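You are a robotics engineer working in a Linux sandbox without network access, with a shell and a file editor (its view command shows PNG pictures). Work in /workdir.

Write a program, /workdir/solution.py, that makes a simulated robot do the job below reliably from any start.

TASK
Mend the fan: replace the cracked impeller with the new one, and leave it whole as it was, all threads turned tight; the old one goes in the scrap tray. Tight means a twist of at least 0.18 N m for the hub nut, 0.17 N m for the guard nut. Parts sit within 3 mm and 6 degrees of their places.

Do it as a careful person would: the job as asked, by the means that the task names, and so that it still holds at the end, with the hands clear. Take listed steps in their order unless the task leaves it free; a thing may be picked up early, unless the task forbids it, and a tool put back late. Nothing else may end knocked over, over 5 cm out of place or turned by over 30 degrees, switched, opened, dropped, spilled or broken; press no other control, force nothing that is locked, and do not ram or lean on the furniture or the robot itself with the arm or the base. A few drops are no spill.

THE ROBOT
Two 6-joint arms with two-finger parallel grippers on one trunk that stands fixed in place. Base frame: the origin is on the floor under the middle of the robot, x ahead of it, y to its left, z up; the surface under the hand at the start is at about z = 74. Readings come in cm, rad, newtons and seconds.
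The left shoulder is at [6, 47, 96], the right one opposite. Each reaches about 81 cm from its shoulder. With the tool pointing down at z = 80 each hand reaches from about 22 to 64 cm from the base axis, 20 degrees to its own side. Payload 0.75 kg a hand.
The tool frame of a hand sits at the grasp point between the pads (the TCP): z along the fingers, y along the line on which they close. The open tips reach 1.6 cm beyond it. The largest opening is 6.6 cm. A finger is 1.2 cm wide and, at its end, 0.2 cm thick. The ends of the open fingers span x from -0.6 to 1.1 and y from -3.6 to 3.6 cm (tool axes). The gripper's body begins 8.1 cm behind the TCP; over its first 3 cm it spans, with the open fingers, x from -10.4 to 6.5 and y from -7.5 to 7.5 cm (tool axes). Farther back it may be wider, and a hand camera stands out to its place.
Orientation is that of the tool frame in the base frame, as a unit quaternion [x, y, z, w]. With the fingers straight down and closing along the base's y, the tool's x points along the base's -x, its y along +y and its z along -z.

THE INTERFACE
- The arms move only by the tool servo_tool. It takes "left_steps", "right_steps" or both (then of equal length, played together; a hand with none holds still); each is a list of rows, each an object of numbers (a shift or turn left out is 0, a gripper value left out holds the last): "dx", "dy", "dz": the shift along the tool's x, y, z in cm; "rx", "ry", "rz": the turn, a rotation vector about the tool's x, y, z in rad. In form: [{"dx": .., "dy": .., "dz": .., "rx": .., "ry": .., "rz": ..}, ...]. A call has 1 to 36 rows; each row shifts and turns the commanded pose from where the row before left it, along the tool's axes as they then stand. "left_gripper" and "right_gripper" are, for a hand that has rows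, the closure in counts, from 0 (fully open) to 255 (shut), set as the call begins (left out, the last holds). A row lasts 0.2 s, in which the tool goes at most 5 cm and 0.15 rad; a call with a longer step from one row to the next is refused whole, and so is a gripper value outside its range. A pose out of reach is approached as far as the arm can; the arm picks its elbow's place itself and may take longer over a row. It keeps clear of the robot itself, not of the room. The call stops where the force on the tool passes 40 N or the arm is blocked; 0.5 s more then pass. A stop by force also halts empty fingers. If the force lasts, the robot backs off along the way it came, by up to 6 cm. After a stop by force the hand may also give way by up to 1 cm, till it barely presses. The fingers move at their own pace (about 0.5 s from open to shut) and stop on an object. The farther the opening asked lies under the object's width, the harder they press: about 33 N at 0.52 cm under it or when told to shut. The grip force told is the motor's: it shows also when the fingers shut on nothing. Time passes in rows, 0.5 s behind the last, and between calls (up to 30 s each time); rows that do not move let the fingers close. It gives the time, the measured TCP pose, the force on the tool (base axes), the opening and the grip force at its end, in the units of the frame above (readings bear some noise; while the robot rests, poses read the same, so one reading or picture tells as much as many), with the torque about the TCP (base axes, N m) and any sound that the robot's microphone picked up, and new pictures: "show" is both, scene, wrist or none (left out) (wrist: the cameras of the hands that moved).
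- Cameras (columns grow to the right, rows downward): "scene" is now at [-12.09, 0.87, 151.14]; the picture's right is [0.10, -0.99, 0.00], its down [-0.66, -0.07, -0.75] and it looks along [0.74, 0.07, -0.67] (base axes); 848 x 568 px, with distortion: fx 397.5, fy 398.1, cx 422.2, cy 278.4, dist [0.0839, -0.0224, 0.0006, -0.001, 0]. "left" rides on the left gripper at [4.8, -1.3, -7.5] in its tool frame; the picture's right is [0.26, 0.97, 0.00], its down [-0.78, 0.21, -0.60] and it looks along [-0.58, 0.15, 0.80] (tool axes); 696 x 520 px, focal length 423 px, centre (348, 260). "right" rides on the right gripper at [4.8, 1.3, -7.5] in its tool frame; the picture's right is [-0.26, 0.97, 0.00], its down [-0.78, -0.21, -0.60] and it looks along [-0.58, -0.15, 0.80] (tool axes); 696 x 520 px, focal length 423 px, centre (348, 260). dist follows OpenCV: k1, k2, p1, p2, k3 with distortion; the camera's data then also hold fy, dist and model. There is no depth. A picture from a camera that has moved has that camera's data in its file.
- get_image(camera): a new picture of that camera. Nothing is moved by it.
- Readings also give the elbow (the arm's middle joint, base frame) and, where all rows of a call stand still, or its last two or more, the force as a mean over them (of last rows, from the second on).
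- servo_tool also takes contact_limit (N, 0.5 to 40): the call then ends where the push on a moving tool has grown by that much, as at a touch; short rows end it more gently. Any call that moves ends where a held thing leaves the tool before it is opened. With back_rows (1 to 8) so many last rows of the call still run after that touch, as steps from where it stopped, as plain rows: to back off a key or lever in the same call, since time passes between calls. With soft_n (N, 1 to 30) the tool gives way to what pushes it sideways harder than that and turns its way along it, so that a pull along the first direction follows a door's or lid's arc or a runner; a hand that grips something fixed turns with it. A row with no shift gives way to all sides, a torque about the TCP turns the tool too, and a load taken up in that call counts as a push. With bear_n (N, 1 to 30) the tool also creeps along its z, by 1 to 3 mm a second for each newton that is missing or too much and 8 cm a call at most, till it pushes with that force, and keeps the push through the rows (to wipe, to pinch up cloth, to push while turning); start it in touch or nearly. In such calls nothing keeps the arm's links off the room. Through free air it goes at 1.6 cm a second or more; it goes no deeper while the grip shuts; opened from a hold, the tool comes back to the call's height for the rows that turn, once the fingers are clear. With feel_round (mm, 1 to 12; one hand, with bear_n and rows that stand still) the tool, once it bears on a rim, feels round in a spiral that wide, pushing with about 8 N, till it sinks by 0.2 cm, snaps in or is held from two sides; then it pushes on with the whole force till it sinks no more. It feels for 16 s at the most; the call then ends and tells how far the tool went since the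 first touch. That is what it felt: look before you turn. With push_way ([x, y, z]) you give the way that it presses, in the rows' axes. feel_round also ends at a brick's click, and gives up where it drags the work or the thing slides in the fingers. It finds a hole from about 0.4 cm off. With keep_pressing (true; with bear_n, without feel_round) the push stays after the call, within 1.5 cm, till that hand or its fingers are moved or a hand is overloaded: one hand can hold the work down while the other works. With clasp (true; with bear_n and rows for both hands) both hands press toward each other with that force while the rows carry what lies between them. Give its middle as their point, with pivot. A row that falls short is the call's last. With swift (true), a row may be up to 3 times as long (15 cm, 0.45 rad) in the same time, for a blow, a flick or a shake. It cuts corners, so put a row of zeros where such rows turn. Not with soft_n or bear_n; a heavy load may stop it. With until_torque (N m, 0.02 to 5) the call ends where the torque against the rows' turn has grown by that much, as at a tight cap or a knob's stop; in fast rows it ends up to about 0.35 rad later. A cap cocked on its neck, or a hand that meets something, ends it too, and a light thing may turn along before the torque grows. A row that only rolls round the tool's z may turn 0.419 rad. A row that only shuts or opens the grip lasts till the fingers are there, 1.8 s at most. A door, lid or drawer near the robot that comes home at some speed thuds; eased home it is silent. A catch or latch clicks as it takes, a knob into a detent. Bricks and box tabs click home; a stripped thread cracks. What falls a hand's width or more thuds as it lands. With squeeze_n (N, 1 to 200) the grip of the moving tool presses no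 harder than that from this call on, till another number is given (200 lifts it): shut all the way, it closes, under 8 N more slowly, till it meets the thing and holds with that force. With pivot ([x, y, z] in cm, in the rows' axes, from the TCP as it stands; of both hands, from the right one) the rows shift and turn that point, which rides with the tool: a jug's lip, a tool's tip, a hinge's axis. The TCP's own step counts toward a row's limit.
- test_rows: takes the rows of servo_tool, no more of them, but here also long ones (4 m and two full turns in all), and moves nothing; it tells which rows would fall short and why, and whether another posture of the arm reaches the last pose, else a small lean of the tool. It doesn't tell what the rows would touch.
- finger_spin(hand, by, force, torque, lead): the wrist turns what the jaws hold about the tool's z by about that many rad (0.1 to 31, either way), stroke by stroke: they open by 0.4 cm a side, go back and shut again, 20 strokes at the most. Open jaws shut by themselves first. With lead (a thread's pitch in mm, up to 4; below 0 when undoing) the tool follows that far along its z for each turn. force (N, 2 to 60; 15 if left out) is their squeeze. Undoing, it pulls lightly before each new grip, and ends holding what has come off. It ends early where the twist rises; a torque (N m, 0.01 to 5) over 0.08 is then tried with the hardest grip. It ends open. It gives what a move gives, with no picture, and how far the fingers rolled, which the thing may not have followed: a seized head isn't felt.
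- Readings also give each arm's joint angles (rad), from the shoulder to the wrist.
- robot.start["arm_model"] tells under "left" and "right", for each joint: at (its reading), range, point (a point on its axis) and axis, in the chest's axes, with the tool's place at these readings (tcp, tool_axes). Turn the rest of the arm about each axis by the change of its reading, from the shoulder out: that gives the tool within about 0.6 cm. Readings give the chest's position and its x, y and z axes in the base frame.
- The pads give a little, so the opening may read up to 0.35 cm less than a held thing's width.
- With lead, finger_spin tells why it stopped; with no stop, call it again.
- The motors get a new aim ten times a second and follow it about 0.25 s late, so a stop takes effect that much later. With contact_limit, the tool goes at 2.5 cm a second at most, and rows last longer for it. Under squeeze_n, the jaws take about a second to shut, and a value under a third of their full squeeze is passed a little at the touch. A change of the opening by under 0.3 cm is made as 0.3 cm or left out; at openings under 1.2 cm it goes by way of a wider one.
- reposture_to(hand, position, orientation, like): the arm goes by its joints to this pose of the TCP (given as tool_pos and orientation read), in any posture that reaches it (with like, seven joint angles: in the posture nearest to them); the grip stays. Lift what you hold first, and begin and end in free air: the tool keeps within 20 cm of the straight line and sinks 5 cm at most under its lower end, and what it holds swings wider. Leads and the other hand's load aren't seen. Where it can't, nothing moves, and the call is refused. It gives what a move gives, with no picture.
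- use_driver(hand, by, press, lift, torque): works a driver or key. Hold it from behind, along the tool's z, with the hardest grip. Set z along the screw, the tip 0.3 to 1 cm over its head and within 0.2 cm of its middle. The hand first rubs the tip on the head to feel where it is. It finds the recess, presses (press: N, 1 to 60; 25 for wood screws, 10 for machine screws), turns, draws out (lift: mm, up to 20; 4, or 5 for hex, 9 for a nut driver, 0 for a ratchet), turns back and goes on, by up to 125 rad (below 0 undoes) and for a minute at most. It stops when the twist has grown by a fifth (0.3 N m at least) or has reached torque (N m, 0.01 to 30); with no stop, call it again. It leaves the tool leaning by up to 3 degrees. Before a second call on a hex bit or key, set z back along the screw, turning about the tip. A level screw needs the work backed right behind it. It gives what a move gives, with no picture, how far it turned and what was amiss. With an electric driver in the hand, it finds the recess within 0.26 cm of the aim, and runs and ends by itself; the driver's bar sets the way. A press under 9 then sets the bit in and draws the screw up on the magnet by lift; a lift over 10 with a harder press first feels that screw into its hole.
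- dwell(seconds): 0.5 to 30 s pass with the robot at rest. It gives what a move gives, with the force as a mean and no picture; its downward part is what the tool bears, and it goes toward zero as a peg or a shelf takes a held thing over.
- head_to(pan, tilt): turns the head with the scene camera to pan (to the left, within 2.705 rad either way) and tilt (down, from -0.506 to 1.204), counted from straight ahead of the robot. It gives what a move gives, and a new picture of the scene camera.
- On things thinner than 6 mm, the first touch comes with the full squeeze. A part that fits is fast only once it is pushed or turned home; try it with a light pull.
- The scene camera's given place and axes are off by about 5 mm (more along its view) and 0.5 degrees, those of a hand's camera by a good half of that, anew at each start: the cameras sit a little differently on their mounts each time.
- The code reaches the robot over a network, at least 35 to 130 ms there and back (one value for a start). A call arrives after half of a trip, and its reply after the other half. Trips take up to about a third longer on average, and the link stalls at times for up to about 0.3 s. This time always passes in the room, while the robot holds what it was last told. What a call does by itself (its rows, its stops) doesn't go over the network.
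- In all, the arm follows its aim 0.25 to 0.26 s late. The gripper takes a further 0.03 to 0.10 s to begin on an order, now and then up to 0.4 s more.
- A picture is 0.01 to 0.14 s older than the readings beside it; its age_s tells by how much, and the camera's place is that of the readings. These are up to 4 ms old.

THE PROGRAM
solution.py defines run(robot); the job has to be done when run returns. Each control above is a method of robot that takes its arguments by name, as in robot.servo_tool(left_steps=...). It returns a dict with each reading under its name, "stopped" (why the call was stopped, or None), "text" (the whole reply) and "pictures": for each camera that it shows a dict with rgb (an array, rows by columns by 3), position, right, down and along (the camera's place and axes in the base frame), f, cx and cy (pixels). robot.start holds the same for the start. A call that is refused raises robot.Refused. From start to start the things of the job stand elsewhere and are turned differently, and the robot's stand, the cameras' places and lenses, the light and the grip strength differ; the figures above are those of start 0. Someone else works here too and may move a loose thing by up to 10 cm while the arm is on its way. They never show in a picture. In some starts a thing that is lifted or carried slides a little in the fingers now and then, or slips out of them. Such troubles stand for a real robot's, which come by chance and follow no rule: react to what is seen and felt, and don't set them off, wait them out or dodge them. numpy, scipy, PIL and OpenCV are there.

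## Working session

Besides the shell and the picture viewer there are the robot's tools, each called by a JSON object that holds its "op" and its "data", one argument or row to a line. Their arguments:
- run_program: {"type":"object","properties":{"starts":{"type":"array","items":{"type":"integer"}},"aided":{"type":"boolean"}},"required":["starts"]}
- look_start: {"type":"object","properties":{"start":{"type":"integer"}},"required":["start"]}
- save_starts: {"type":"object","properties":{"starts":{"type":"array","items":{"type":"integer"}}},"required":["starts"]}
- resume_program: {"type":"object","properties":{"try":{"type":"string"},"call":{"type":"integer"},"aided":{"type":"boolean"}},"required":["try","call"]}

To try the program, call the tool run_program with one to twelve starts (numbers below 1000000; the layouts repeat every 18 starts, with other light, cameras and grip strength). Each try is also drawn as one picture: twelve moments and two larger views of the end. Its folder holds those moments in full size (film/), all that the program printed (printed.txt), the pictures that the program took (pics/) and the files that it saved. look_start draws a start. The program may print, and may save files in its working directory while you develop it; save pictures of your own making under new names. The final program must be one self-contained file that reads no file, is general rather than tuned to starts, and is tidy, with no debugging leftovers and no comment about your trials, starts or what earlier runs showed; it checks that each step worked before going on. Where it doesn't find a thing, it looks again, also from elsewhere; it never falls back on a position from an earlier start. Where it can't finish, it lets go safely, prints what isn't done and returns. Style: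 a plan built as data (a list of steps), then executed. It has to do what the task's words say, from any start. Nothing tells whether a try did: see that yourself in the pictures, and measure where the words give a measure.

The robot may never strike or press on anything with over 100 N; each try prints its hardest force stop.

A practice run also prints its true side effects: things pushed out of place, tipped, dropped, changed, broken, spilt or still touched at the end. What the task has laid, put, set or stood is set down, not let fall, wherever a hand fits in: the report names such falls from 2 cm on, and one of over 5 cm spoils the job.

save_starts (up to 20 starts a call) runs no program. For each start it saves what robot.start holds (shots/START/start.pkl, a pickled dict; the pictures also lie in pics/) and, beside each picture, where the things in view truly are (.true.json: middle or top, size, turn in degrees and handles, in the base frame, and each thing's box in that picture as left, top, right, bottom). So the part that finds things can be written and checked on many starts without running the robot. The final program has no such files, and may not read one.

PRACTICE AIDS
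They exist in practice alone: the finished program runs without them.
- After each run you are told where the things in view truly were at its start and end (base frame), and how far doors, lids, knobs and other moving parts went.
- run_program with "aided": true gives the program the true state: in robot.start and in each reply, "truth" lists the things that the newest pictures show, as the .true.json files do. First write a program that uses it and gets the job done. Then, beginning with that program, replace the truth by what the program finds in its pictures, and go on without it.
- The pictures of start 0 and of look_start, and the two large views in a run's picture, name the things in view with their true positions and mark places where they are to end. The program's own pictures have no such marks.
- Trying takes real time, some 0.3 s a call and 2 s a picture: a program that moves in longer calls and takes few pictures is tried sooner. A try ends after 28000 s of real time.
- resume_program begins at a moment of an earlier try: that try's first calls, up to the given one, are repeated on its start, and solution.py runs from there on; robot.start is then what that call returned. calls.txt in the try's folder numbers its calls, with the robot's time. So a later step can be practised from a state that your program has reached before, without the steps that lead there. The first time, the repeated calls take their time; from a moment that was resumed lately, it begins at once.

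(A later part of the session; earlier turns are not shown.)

```bash
cd /workdir && ls && wc -l src/* && cat src/p6_bench.py
```

```text
dev
mk.sh
mk2.sh
pics
runs
shots
solution.py
src
src_053
src_056
src_058
src_059
src_061
src_062
src_062pre
src_064
src_old
start0
v
    73 src/p1_geometry.py
   299 src/p2_vision.py
   189 src/p3_shapes.py
   281 src/p4_hand.py
   143 src/p5_survey.py
   498 src/p6_bench.py
   626 src/p7_job.py
  2109 total
# ---------------------------------------------------------------- the bench: finding, taking and setting down

FAN_DOUBT = (1, 1, 1, 0.06, 0.06, 0.1)
NEAR_DOUBT = (0.5, 0.5, 0.5, 0.02, 0.02, 0.04)
PART_DOUBT = (0.6, 0.6, 0.6, 0.05, 0.05, 0.1)
NUT_DOUBT = (0.4, 0.4, 0.3, 0.001, 0.001, 0.001)
RESTS = {"left": (28, 52, 102), "right": (30, -38, 102)}
LOOKOUTS = {"left": [(40, 45, 100), (38, 22, 100), (52, 35, 100)], "right": [(38, -22, 100), (35, -3, 100)]}
TABLE_MIDDLE = np.array([45, 15, TABLE])
PAD_MIDDLE = pose((0.07, 0, 0))

# outlines: upright and fallen; width: the opening that holds it; gape: the opening that goes round it;
# tips: their height over its foot in the grip; slant: the tilt at which a fallen nut rests
Kind = namedtuple("Kind", "outlines hulls width gape tips top radius colour slant")
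GUARD_NUT = Kind((guard_nut, fallen_guard_nut), NUT_HULLS, 2.3, 3.2, 1.25, D.nut_top, D.nut_r, BLUE, 1.19)
HUB_NUT = Kind((hub_nut, fallen_hub_nut), HUB_NUT_HULLS, 2.8, 4.0, 1.1, D.hub_nut_top, D.hub_nut_r, RED, 1.0)
IMPELLER = Kind((impeller, impeller), IMPELLER_HULLS, 4.28, 5.6, 2.9, D.hub_top, 7.5, ANY, None)
GUARD = Kind((loose_guard, loose_guard), guard_hulls(), 3.78, 5.2, 3.26, D.knob_top - D.rim_top, 10.8, DARK, None)


class Part:
    """A part of the fan. Its seat is given in the fan's frame; a nut's angles are counted from there, anticlockwise."""

    def __init__(self, name, kind, seat, fitted=True, angle=0.0):
        self.__dict__.update(kind._asdict())
        self.name, self.kind, self.seat, self.fitted = name, kind, seat, fitted
        self.is_nut = kind.slant is not None
        self.pose, self.astray = None, False
        self.hold = None                                     # the tool's pose in its frame, where the usual grip can't be had
        self.tried = []                                      # the tool's poses from which it was reached for in vain
        self.angle = self.snug = angle                       # where it is turned to, and where it bears
        self.twists = []                                     # the twists that it has met, each with its angle
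        self.corner, self.counted = 0.0, True                # where a guard nut has a corner towards its spoke, and whether that is sure
        self.wait = 0.0                                      # the slack at which it waits for the others

    @property
    def shape(self):
        return self.outlines[self.hold is not None]

    @property
    def doubt(self):
        return NUT_DOUBT if self.is_nut and self.hold is None else PART_DOUBT

    @property
    def slack(self):
        return self.angle - self.snug

    @property
    def place(self):
        return self.seat @ pose((0, 0, PITCH * self.slack / TURN), (0, 0, self.angle))


def found(fit, what, least=0.5):
    if fit.support < least or fit.count < 8:
        raise Trouble("the %s doesn't show where it should be" % what)
    return fit.pose


def intrusion(relief, T, opening):
    """How deep the hand at pose T would reach into things."""
    points = apply(T, hand_points(opening))
    return max((relief[cells(points)] - points[:, 2]).max(), 0)


def headroom(relief, T):
    """How far the gripper's body at pose T stays over things."""
    points = apply(T, BODY)
    return (points[:, 2] - relief[cells(points)]).min()


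class Bench:
    def __init__(self, robot):
        self.robot = robot
        self.left, self.right = Hand(robot, "left"), Hand(robot, "right")
        self.nuts = [Part("guard nut", GUARD_NUT, post(k, D.nut_seat), angle=-k * THIRD) for k in range(3)]
        self.guard = Part("guard", GUARD, GUARD_SEAT)
        self.hub_nut = Part("hub nut", HUB_NUT, pose((0, 0, D.hub_seat)))
        self.old = Part("cracked impeller", IMPELLER, pose((0, 0, D.hub_foot)))
        self.new = Part("new impeller", IMPELLER, self.old.seat, fitted=False)
        self.parts = self.nuts + [self.guard, self.hub_nut, self.old, self.new]
        self.fan = self.tray = self.free = self.backdrop = self.bearing = None
        self.skew = np.zeros(3)                              # from the head's chart to the left arm's readings
        camera = robot.start["pictures"]["scene"]
        now, wanted = np.array(camera["along"]), TABLE_MIDDLE - camera["position"]
        self.gaze = np.array(robot.start["head pan, tilt"]) + [
            np.arctan2(wanted[1], wanted[0]) - np.arctan2(now[1], now[0]), np.arcsin(now[2]) - np.arcsin(wanted[2] / length(wanted))]

    # ---- getting about

    @property
    def floor(self):
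        return TABLE if self.fan is None else max(self.fan[2, 3], TABLE - 0.5)

    def loose(self, but):
        return [part for part in self.parts if not (part.fitted or part is but)]

    def relief(self, but):
        """How high things stand over each cell, leaving out one part."""
        heights = np.where(GRID[..., 0] < ROBOT_FRONT + 1, 7.5, self.backdrop)
        fan, posts = self.fan[:3, 3], [(self.fan @ post(k))[:3, 3] for k in range(3)]
        heights[distance_from(self.tray[:3, 3]) < 12] = D.tray_top - 0.5
        heights[distance_from(fan) < 8.6] = D.ring_z[0] if self.guard.fitted else D.rim_top
        heights[distance_from(fan) < 7.4] = D.ring_z[0] if self.guard.fitted else D.hub_foot + 2
        drums = [(fan, 2.2, D.knob_top if self.guard.fitted else D.shaft_top)] + [(place, 1.3, D.nut_seat + 2) for place in posts]
        for part in self.loose(but):
            drums += [(part.pose[:3, 3], min(part.radius, 2.2), part.top), (part.pose[:3, 3], part.radius, 0.6 * part.top)]
        for place, radius, top in drums:
            heights = np.maximum(heights, top * (distance_from(place) < radius))
        return self.floor + ndimage.maximum_filter(heights, 5)

    def handy_turn(self, hand, part, T, held, roll):
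        """The turn about its axis with which a part is best put at T: clear of things, at ease, and near a roll of the wrist.

        Gives its drawback first.
        """
        relief, options = self.relief(part), []
        for turn in np.arange(36) * TURN / 36:
            tool = T @ spin(turn) @ inverse(held)
            drawback = hand.strain(tool) + 2 * intrusion(relief, tool, part.gape)
            if drawback < np.inf:
                options.append((drawback + 0.1 * abs(hand.roll_at(tool) - roll), drawback, turn))
        return min(options)[1:] if options else (np.inf, 0.0)

    def travel(self, hand, T, width=None):
        upended = any(part.astray or part.hold is not None for part in self.parts if not part.is_nut)
        hand.travel(T, self.floor + (26 if upended else 21.5 if hand.load is self.guard else 19.5), width)

    def rest(self, hand):
        T = hand.over(pose(RESTS[hand.side]), 0, 0.0)
        if hand.load:
            T = pose(np.r_[RESTS[hand.side][:2], TABLE + 22])
            T = T @ spin(self.handy_turn(hand, hand.load, T, hand.held, hand.wrist)[1]) @ inverse(hand.held)
        if length(difference(T, nudged(hand.aim, -hand.lag))) > 0.1:
            self.travel(hand, T)

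    def views(self):
        """Pictures of the table: from the head with the arms aside, then from the hands."""
        for pan in (0, 0.2, -0.2):
            for hand in (self.right, self.left):
                self.rest(hand)
            yield undistorted(self.robot.head_to(pan=float(self.gaze[0] + pan), tilt=float(self.gaze[1]))["pictures"]["scene"])
        for hand in (self.left, self.right):
            for place in [] if hand.load else LOOKOUTS[hand.side]:
                for roll in (0.0, 2.6):
                    self.travel(hand, hand.over(pose(place), 0, roll), WIDEST)
                    yield hand.look()
                    if hand is self.right:
                        self.rest(hand)
            self.rest(hand)

    def seek(self, spot, what):
        for view in self.views():
            T = spot(view)
            if T is not None:
                return view, T
        raise Trouble("the %s is nowhere to be seen" % what)

    # ---- the fan

    def fan_shape(self):
        if self.guard.fitted:
            return together(plate, guard, *(mounted(nut.place, guard_nut) if nut.fitted else mounted(post(k), eyelet)
                                            for k, nut in enumerate(self.nuts)))
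        if self.hub_nut.fitted:
            return together(frame, mounted(self.hub_nut.place, hub_nut))
        return together(frame, mounted(self.old.seat, hub)) if self.old.fitted or self.new.fitted else frame

    def sight_fan(self, hand, reach=30, doubt=FAN_DOUBT, turns=(0,), lifts=(0,)):
        """Looks at the fan; a wide reach is for a new posture, in which the arm errs in a new way."""
        view, shape = hand.look_past_load(), self.fan_shape()
        fit = locate(view, shape, self.fan, doubt, reach, turns, lifts)
        if reach > 30 or (fit.support < 0.5 and doubt is FAN_DOUBT):
            fit = fullest([fit, askew(view, shape, self.fan, doubt)])
        self.fan = found(fit, "fan", 0.42)
        return view

    def spot_any_fan(self, view):
        if all(nut.fitted for nut in self.nuts):
            return spot_fan(view)
        level = pose(np.r_[self.fan[:2, 3], TABLE]) @ spin(heading(self.fan))
        reach = int(12 * view.f / length(level[:3, 3] - view.camera[:3, 3]))
        fit = locate(view, self.fan_shape(), level, (1, 1, 0.3, 0.01, 0.01, 0.1), min(reach, 150), np.arange(-0.5, 0.51, 0.1))
        return fit.pose if fit.support > 0.45 and fit.count > 100 else None

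    def find_fan(self, hand):
        """Looks at the whole fan from above, and about the table if it isn't there."""
        for last in (False, True):
            self.travel(hand, hand.over(pose(self.fan[:3, 3]), 26, 0.0), GUARD_NUT.gape)
            try:
                return self.sight_fan(hand, 72, turns=(-0.08, 0, 0.08), lifts=(-1, 0, 1))
            except Trouble:
                if last:
                    raise
                self.fan = self.seek(self.spot_any_fan, "fan")[1]

    # ---- parts that have been moved or have fallen

    def impeller_on_shaft(self, view, doubt):
        return best(refine([(view, impeller)], self.fan @ self.old.seat @ spin(turn), (doubt, doubt, doubt, 0.005, 0.005, 0.1))
                    for turn in np.arange(0, TURN / 5, 0.06))

    def check_shaft(self, view):
        """An impeller that slips out over the fan may fall straight back on its seat."""
        for part in () if self.old.fitted or self.new.fitted else (self.old, self.new):
            if part.astray and self.impeller_on_shaft(view, 0.1).support > 0.7:
                part.fitted, part.astray, part.hold = True, False, None
                return

    def look_round(self, hand, part, place, distances):
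        """Pictures of a place from several sides, each from the least distance at which the hand fits in."""
        relief, taken = self.relief(part), []
        for distance, bearing in product(distances, heading(hand.tool) + np.arange(12) * TURN / 12):
            T = pose(place) @ spin(bearing) @ DOWNWARD @ pose(-apply(hand.mount, distance * UP))
            if all(abs(wrap(bearing - other)) > 1.5 for other in taken) and intrusion(relief + 3, T, WIDEST) == 0 and hand.strain(T) < 1:
                taken.append(bearing)
                self.travel(hand, T, WIDEST)
                yield hand.look()

    def suspects(self, view, part):
        """Poses at which a picture shows something like a part, other than its fellows."""
        fellows = [self.fan @ other.place if other.fitted else other.pose for other in self.parts if other.kind is part.kind and other is not part]
        if not part.is_nut:
            tops = [view.camera[:3, 3] + view.rays(middle)[0] * view.f * D.knob_r / radius for middle, radius in discs(view)]
            fits = [tumbled(view, part.shape, part.top, top) for top in tops if -4 < top[2] - TABLE < 24]
            poses = [fit.pose for fit in sorted(fits, key=lambda fit: -fit.support) if fit.support > 0.65 and fit.count > 100]
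            flat = spot_impeller(view) if part is self.new and view.camera[2, 3] > TABLE + 60 else None
            return [T for T in poses + [flat] if T is not None and all(length((T - other)[:2, 3]) > 6 for other in fellows)]
        poses = []
        for height in (0, D.hub_foot + 2, D.ring_z[2]):
            places = spot_nuts(view, part.colour, part.radius, height)
            for other in fellows:
                seen = view.on_plane(view.project(apply(other, UP)), TABLE + height + 1.2)[0, :2]
                places.sort(key=lambda place: length(place - seen))
                places = places[1:] if places and length(places[0] - seen) < 4 else places
            poses += [pose(np.r_[place, TABLE + height]) for place in places
                      if (length(place - self.fan[:2, 3]) < 11 if height else self.backdrop[cells(place)] < 4)]
        return poses

    def inspect(self, hand, part, T):
        """The pose of a part that is suspected at T, from close by; None if it isn't there.

        A nut is seen from two sides. It has a few ways of resting by itself, and may lean on something at any other tilt.
        """
        scores = []
        for view in self.look_round(hand, part, apply(T, 0.6 * part.top * UP), (20, 26, 32, 38)[not part.is_nut:]):
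            near = [S for S in self.suspects(view, part) if length((S - T)[:3, 3]) < 4.5]
            if near and not part.is_nut:
                return best(refine([(view, part.shape)], near[0] @ spin(turn), PART_DOUBT) for turn in np.arange(12) * THIRD / 12).pose
            if near:
                T = min(near, key=lambda S: length((S - T)[:3, 3]))
                turns = [(spin(heading(part.pose)), 0.02), (DOWNWARD, 0.02)] + [
                    (spin(k * TURN / 12) @ tip(tilt), doubt) for k in range(12)
                    for tilt, doubt in ((part.slant, 0.02), (np.pi / 2, 0.02), (0.6, 0.12), (2.1, 0.12), (2.6, 0.12))]
                fits = [refine([(view, part.outlines[1])], T @ pose(1.3 * UP) @ turn @ pose(-1.3 * UP), (1, 1, 1, doubt, doubt, 0.2))
                        for turn, doubt in turns]
                scores.append([(fit.support - 0.5) * fit.count - 40 * doubt - 2 * length(apply(fit.pose - T, 1.3 * UP))
                               for fit, (_, doubt) in zip(fits, turns)])
            if len(scores) == 2:
                break
        if scores and np.mean(scores, 0).max() > 2:
            return fits[np.mean(scores, 0).argmax()].pose

    def hunt(self, hand, part):
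        """Finds a part that has gone astray, and a grip for it."""
        last, tried = np.r_[part.pose[:2, 3], min(self.relief(part)[cells(part.pose[:3, 3])] + 3, TABLE + 10)], []
        for view in chain(self.look_round(hand, part, last, (34, 40)), self.views()):
            for T in sorted(self.suspects(view, part), key=lambda T: length(T[:3, 3] - last) // 3):
                if all(length((T - other)[:3, 3]) > 3 for other in tried):
                    tried.append(T)
                    T = self.inspect(hand, part, T)
                    if T is not None:
                        part.pose = T
                        self.choose_grip(hand, part)
                        part.astray = part.counted = False
                        return
        raise Trouble("the %s is nowhere to be seen" % part.name)

    def choose_grip(self, hand, part):
        """Keeps to the usual grip if the part stands on the table with room about it, or else finds the best other one."""
        relief, part.hold = self.relief(part), None
        if part.pose[2, 2] > 0.98 and part.pose[2, 3] < self.floor + 2.5 and hand.reaches(hand.over(part.pose, part.top + 2, lean=0.3)):
            if part is self.guard:
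                part.pose = min((part.pose @ spin(k * THIRD) for k in range(3)), key=lambda T: abs(hand.roll_at(hand.over(T @ spin(self.bearing), 3))))
            T = self.grasp(hand, part, part.tips, *self.usual_grip(hand, part))
            if hand.strain(T) < np.inf and intrusion(relief, lifted(T, 0.5), part.gape) == 0:
                return
        foot = min(apply(part.pose, hull)[:, 2].min() for hull in part.hulls)
        relief += (foot - self.floor) * (foot < self.floor + 1.5) - 0.3
        for twists in ((0,), (-1, -0.5, 0.5, 1, np.pi / 2))[:1 + part.is_nut]:
            for _, hold in sorted(self.grips(part, relief, twists), key=lambda option: option[0]):
                if hand.strain(part.pose @ hold) < 0.5 and hand.reaches(part.pose @ hold @ pose(-6 * UP)):
                    part.hold = hold
                    return
        raise Trouble("the %s lies where it can't be got at" % part.name)

    def grips(self, part, relief, twists):
        """The holds that have room, each with its drawback; with a twist the pads meet a nut aslant."""
        widened = ndimage.maximum_filter(relief, 13)
        for bearing, lean, twist in product(np.arange(24) * TURN / 24, np.arange(-27, 28) / 10 if part.is_nut else np.arange(-6, 7) / 10, twists):
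            T = part.pose @ pose((part.tips + 0.5) * UP) @ spin(bearing) @ DOWNWARD @ tip(lean)
            if T[2, 2] > -0.6:
                continue
            T = T @ spin(twist) @ pose((0.55 - FINGER_TIP) * UP) @ PAD_MIDDLE
            depth = intrusion(relief, T, part.gape + 0.8)
            if depth < 2.5 and min(headroom(relief, T @ pose(-back * UP)) for back in (0, 6)) > 1.3:
                cramped = 3 * depth + 0.3 * np.clip(3 - headroom(widened, T), 0, 4)
                crooked = 2 * max(abs(lean) - 0.8, 0) + 0.2 * (lean > 0) + 2 * (lean > 0.75) if part.is_nut else 1.1 * abs(lean)
                futile = sum(length(rotvec(inverse(other) @ T)) < 0.4 for other in part.tried)
                yield np.arccos(min(1, -T[2, 2])) + cramped + crooked + abs(twist) + 1.5 * futile, inverse(part.pose) @ T

    # ---- taking parts

    def sight(self, hand, part, reach=18, turns=(0,), lifts=(0,), doubt=None):
        """Looks at a part, with no reach if it is gripped; a guard nut's ridges correct its angle."""
        view = hand.look()
        if part.fitted and part.kind is GUARD_NUT:
            self.fan = refine([(view, self.fan_shape())], self.fan, NEAR_DOUBT, (12, 8, 6, 4, 3, 2)).pose
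            part.pose = pose(part.pose[:3, 3], (self.fan @ part.place)[:3, :3])
        fit = locate(view, part.shape, part.pose, doubt or part.doubt, reach, turns, lifts)
        for T in self.suspects(view, part) if fit.support < 0.5 and not (part.is_nut or part.fitted) else ():
            if length((T - part.pose)[:3, 3]) < 6:
                T = T @ spin(-heading(inverse(part.pose) @ T))
                fit = best([fit] + [refine([(view, part.shape)], T @ spin(turn), PART_DOUBT) for turn in np.arange(-3, 4) * 0.1])
        part.astray = not part.fitted
        part.pose, part.astray = found(fit, part.name, 0.5 if not part.fitted else 0.4 if reach else 0.3), False
        if part.shape is guard_nut:
            slip = knurl(view, part.pose) or 0.0
            part.pose = part.pose @ spin(slip)
            part.angle += slip * part.fitted

    def usual_grip(self, hand, part):
        """The wrist's roll and the tool's lean with which an upright part is taken."""
        leans = part.kind is IMPELLER and part.hold is None
        return -2.8 if part.is_nut else None, hand.lean_for(part.pose, part.top + (7 if part.fitted else 2)) if leans else None

    def coming_hold(self, hand, part):
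        """The pose that a part will have in the tool's frame, once it is taken."""
        return inverse(self.grasp(hand, part, part.tips, *self.usual_grip(hand, part))) @ part.pose

    def grasp(self, hand, part, tips, roll=None, lean=None):
        if part.hold is not None:
            return part.pose @ part.hold @ pose((part.tips - tips) * UP)
        T = part.pose @ spin(self.bearing) if part is self.guard else part.pose
        return hand.over(T, tips, roll, lean) @ PAD_MIDDLE

    def centre(self, hand, part, tips, within, roll=None, lean=None, there=False):
        """Brings the open fingers to the middle of a part, by sight."""
        for attempt in range(4):
            if attempt or not there:
                hand.settle(self.grasp(hand, part, tips, roll, lean), within)
            self.sight(hand, part)
            miss = difference(hand.tool, self.grasp(hand, part, tips, roll, lean))
            miss = max(length(miss[:2]), abs(miss[2]) / 1.5)
            if miss < within:
                return
        if miss > 0.4:
            raise Trouble("the fingers don't get to the middle of the %s" % part.name)

    def check_grip(self, hand, part):
        if abs(hand.opening - part.width) > (0.9 if part.is_nut and part.hold is not None else 0.3):
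            raise Trouble("the fingers didn't close on the %s" % part.name)

    def sight_load(self, hand):
        """Finds anew how the load sits in the fingers: it may have slid, turned, or swung between the pads."""
        part, view = hand.load, hand.look()
        turns = np.arange(-5, 6) * 0.03 if part is self.guard else (0,)
        fit = refine([(view, part.shape)], hand.tool @ hand.held, part.doubt)
        for swing in (0, 0.12, -0.12, 0.25, -0.25, 0.4, -0.4, 0.55, -0.55):
            if fit.support < 0.6 or (swing == 0 and part is self.guard):
                guess = hand.tool @ pose(1.3 * UP) @ tip(swing) @ pose(-1.3 * UP) @ hand.held
                fit = fullest([fit, locate(view, part.shape, guess, part.doubt, 30, turns)])
            if part.is_nut:
                break
        T = found(fit, part.name + " in the fingers", 0.35)
        if part.shape is guard_nut:
            T = T @ spin(knurl(view, T) or 0.0)
        hand.held = inverse(hand.tool) @ T

    def lift(self, hand, part, height, step, force):
        """Lifts the gripped part; tells whether it came."""
        hand.load, hand.held = part, inverse(hand.tool) @ part.pose
        fitted, part.fitted, part.astray = part.fitted, False, False
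        if hand.pull(height, step, force, part.pose[:3, 2] if fitted else UP):
            hand.load, part.fitted, part.astray = None, fitted, not fitted
            return False
        if part.is_nut and part.hold is not None:
            self.right_load(hand)
        else:
            self.sight_load(hand)
        return True

    def right_load(self, hand):
        """Counts a fallen nut as upright at the lean of the hand that stands it up, or else brings it nearer to that."""
        lean = np.arctan2(hand.held[0, 2], -hand.held[2, 2])
        lean = np.clip(lean if lean > -1.22 else lean + hand.load.slant, -0.75, 0.5)
        hand.held = pose(apply(hand.held, 1.5 * UP)) @ inverse(DOWNWARD @ tip(lean)) @ pose(-1.5 * UP)

    def pick(self, hand, part, roll=None, lean=None, height=3.0, step=1.0):
        """Takes a part that has just been seen from above; beside a fallen one a finger may meet the table first."""
        usual = part.hold is None
        self.centre(hand, part, part.top + (0.9 if usual else 1.6), 0.2, roll, lean)
        self.centre(hand, part, part.tips + (0 if usual else 1.2), 0.12, roll, lean)
        if not usual:
            hand.lower(1.5, 0.3, 4, hand.tool[:3, 2])
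        hand.grip(0)
        part.astray = not part.fitted
        self.check_grip(hand, part)
        if not self.lift(hand, part, height, step, 15):
            raise Trouble("the %s sticks" % part.name)

    def take(self, hand, part):
        """Takes a loose part, in whatever grip can be had."""
        if hand.load is part:
            return
        if part.astray:
            self.hunt(hand, part)
        usual, (roll, lean) = part.hold is None, self.usual_grip(hand, part)
        part.tried.append(self.grasp(hand, part, part.top + 5, roll, lean))
        self.travel(hand, part.tried[-1], part.gape if usual else part.gape + 0.8)
        turns = (0,) if part.is_nut else np.arange(0, TURN / 5, 0.1) if lean is not None else (-0.1, 0, 0.1)
        self.sight(hand, part, 75, turns, (-1, 0, 1), (1, 1, 1) + part.doubt[3:])
        self.pick(hand, part, roll, lean, 3.0 if usual else 7.0)
        part.tried.clear()

    def recover(self, part):
        """Sees to it that a loose part can be had in the usual grip."""
        if part.astray:
            self.hunt(self.left, part)
        if part.hold is not None:
            self.park(part)

    # ---- setting parts down

    def parking_spot(self, part, avoid=()):
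        """A clear place within the left arm's easy reach, for a nut far from the table's edges; the guard's is kept free from the first."""
        things = [(other.pose, other.radius) for other in self.loose(part)] + [(T, 3) for T in avoid]
        if part is not self.guard and self.guard.fitted and self.old.fitted:
            things.append((self.parking_spot(self.guard), GUARD.radius))
        fan = pose(-self.skew) @ self.fan
        free = self.free & ~covered(apply(fan, PLATE_CORNERS))
        for T, radius in things:
            free &= distance_from(T[:3, 3] - self.skew) > radius
        reach, apart = distance_from(self.left.shoulder - self.skew[:2]), distance_from(fan[:3, 3])
        inland = clearance(covered(max(patches(self.free, 100), key=lambda patch: patch.area).points))
        cost = (3 * np.maximum(part.radius + (4.3 if part.is_nut else 3) - clearance(free), 0) + 5 * np.maximum(23.5 - apart, 0) + 0.05 * apart
                + 0.2 * np.maximum(np.abs(reach - 43) - 9, 0) + 5 * np.maximum(np.abs(reach - 42) - 14.5, 0)
                + 0.15 * np.maximum(20 - inland, 0) * part.is_nut)
        return pose(np.r_[GRID[np.unravel_index(cost.argmin(), cost.shape)] + self.skew[:2], self.fan[2, 3]])

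    def hover(self, hand, part):
        """Carries the load to over a place that is clear and has room for the hand; gives the pose it is to have there."""
        options = []
        while len(options) < 10 and sum(drawback < 1 for drawback, _ in options) < 3:
            T = self.parking_spot(part, [T for _, T in options])
            drawback, turn = self.handy_turn(hand, part, T, hand.held, hand.wrist)
            options.append((drawback, T @ spin(turn)))
            if drawback < 1:
                self.travel(hand, lifted(options[-1][1], 6) @ inverse(hand.held))
                chart = Chart(hand.look_past_load())
                under = chart.seen & (distance_from(T[:3, 3]) < part.radius + 2)
                if (under & ~chart.wood).sum() <= 0.25 * under.sum():
                    return options[-1][1]
        T = min(options[::-1], key=lambda option: max(option[0], 1))[1]
        self.travel(hand, lifted(T, 6) @ inverse(hand.held))
        return T

    def let_go(self, hand):
        part, hand.load = hand.load, None
        part.pose, part.astray = hand.tool @ hand.held, not part.fitted
        hand.grip(part.gape)
        hand.shift((0, 0, 3.5), 1)
        if part.hold is None or not part.is_nut:
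            self.sight(hand, part, 30, (0,) if part.is_nut else (-0.1, -0.05, 0, 0.05, 0.1))

    def set_down(self, hand, part):
        """Stands the load on the table, and lets go once it bears."""
        T = self.hover(hand, part)
        if not part.is_nut:
            with suppress(Trouble):
                self.sight_load(hand)
        hand.move(lifted(T, 2.5) @ inverse(hand.held))
        if not hand.lower(5.5, 0.3, 6):
            raise Trouble("the %s doesn't come to rest" % part.name)
        self.let_go(hand)

    def park(self, part):
        """Leaves a part standing on the table, where it can be had in the usual grip."""
        hand = self.left
        for _ in range(4):
            self.take(hand, part)
            self.set_down(hand, part)
            if part.astray:
                self.hunt(hand, part)
            elif part.hold is not None:
                self.choose_grip(hand, part)
            if part.hold is None:
                return
        raise Trouble("the %s doesn't stand up" % part.name)
```

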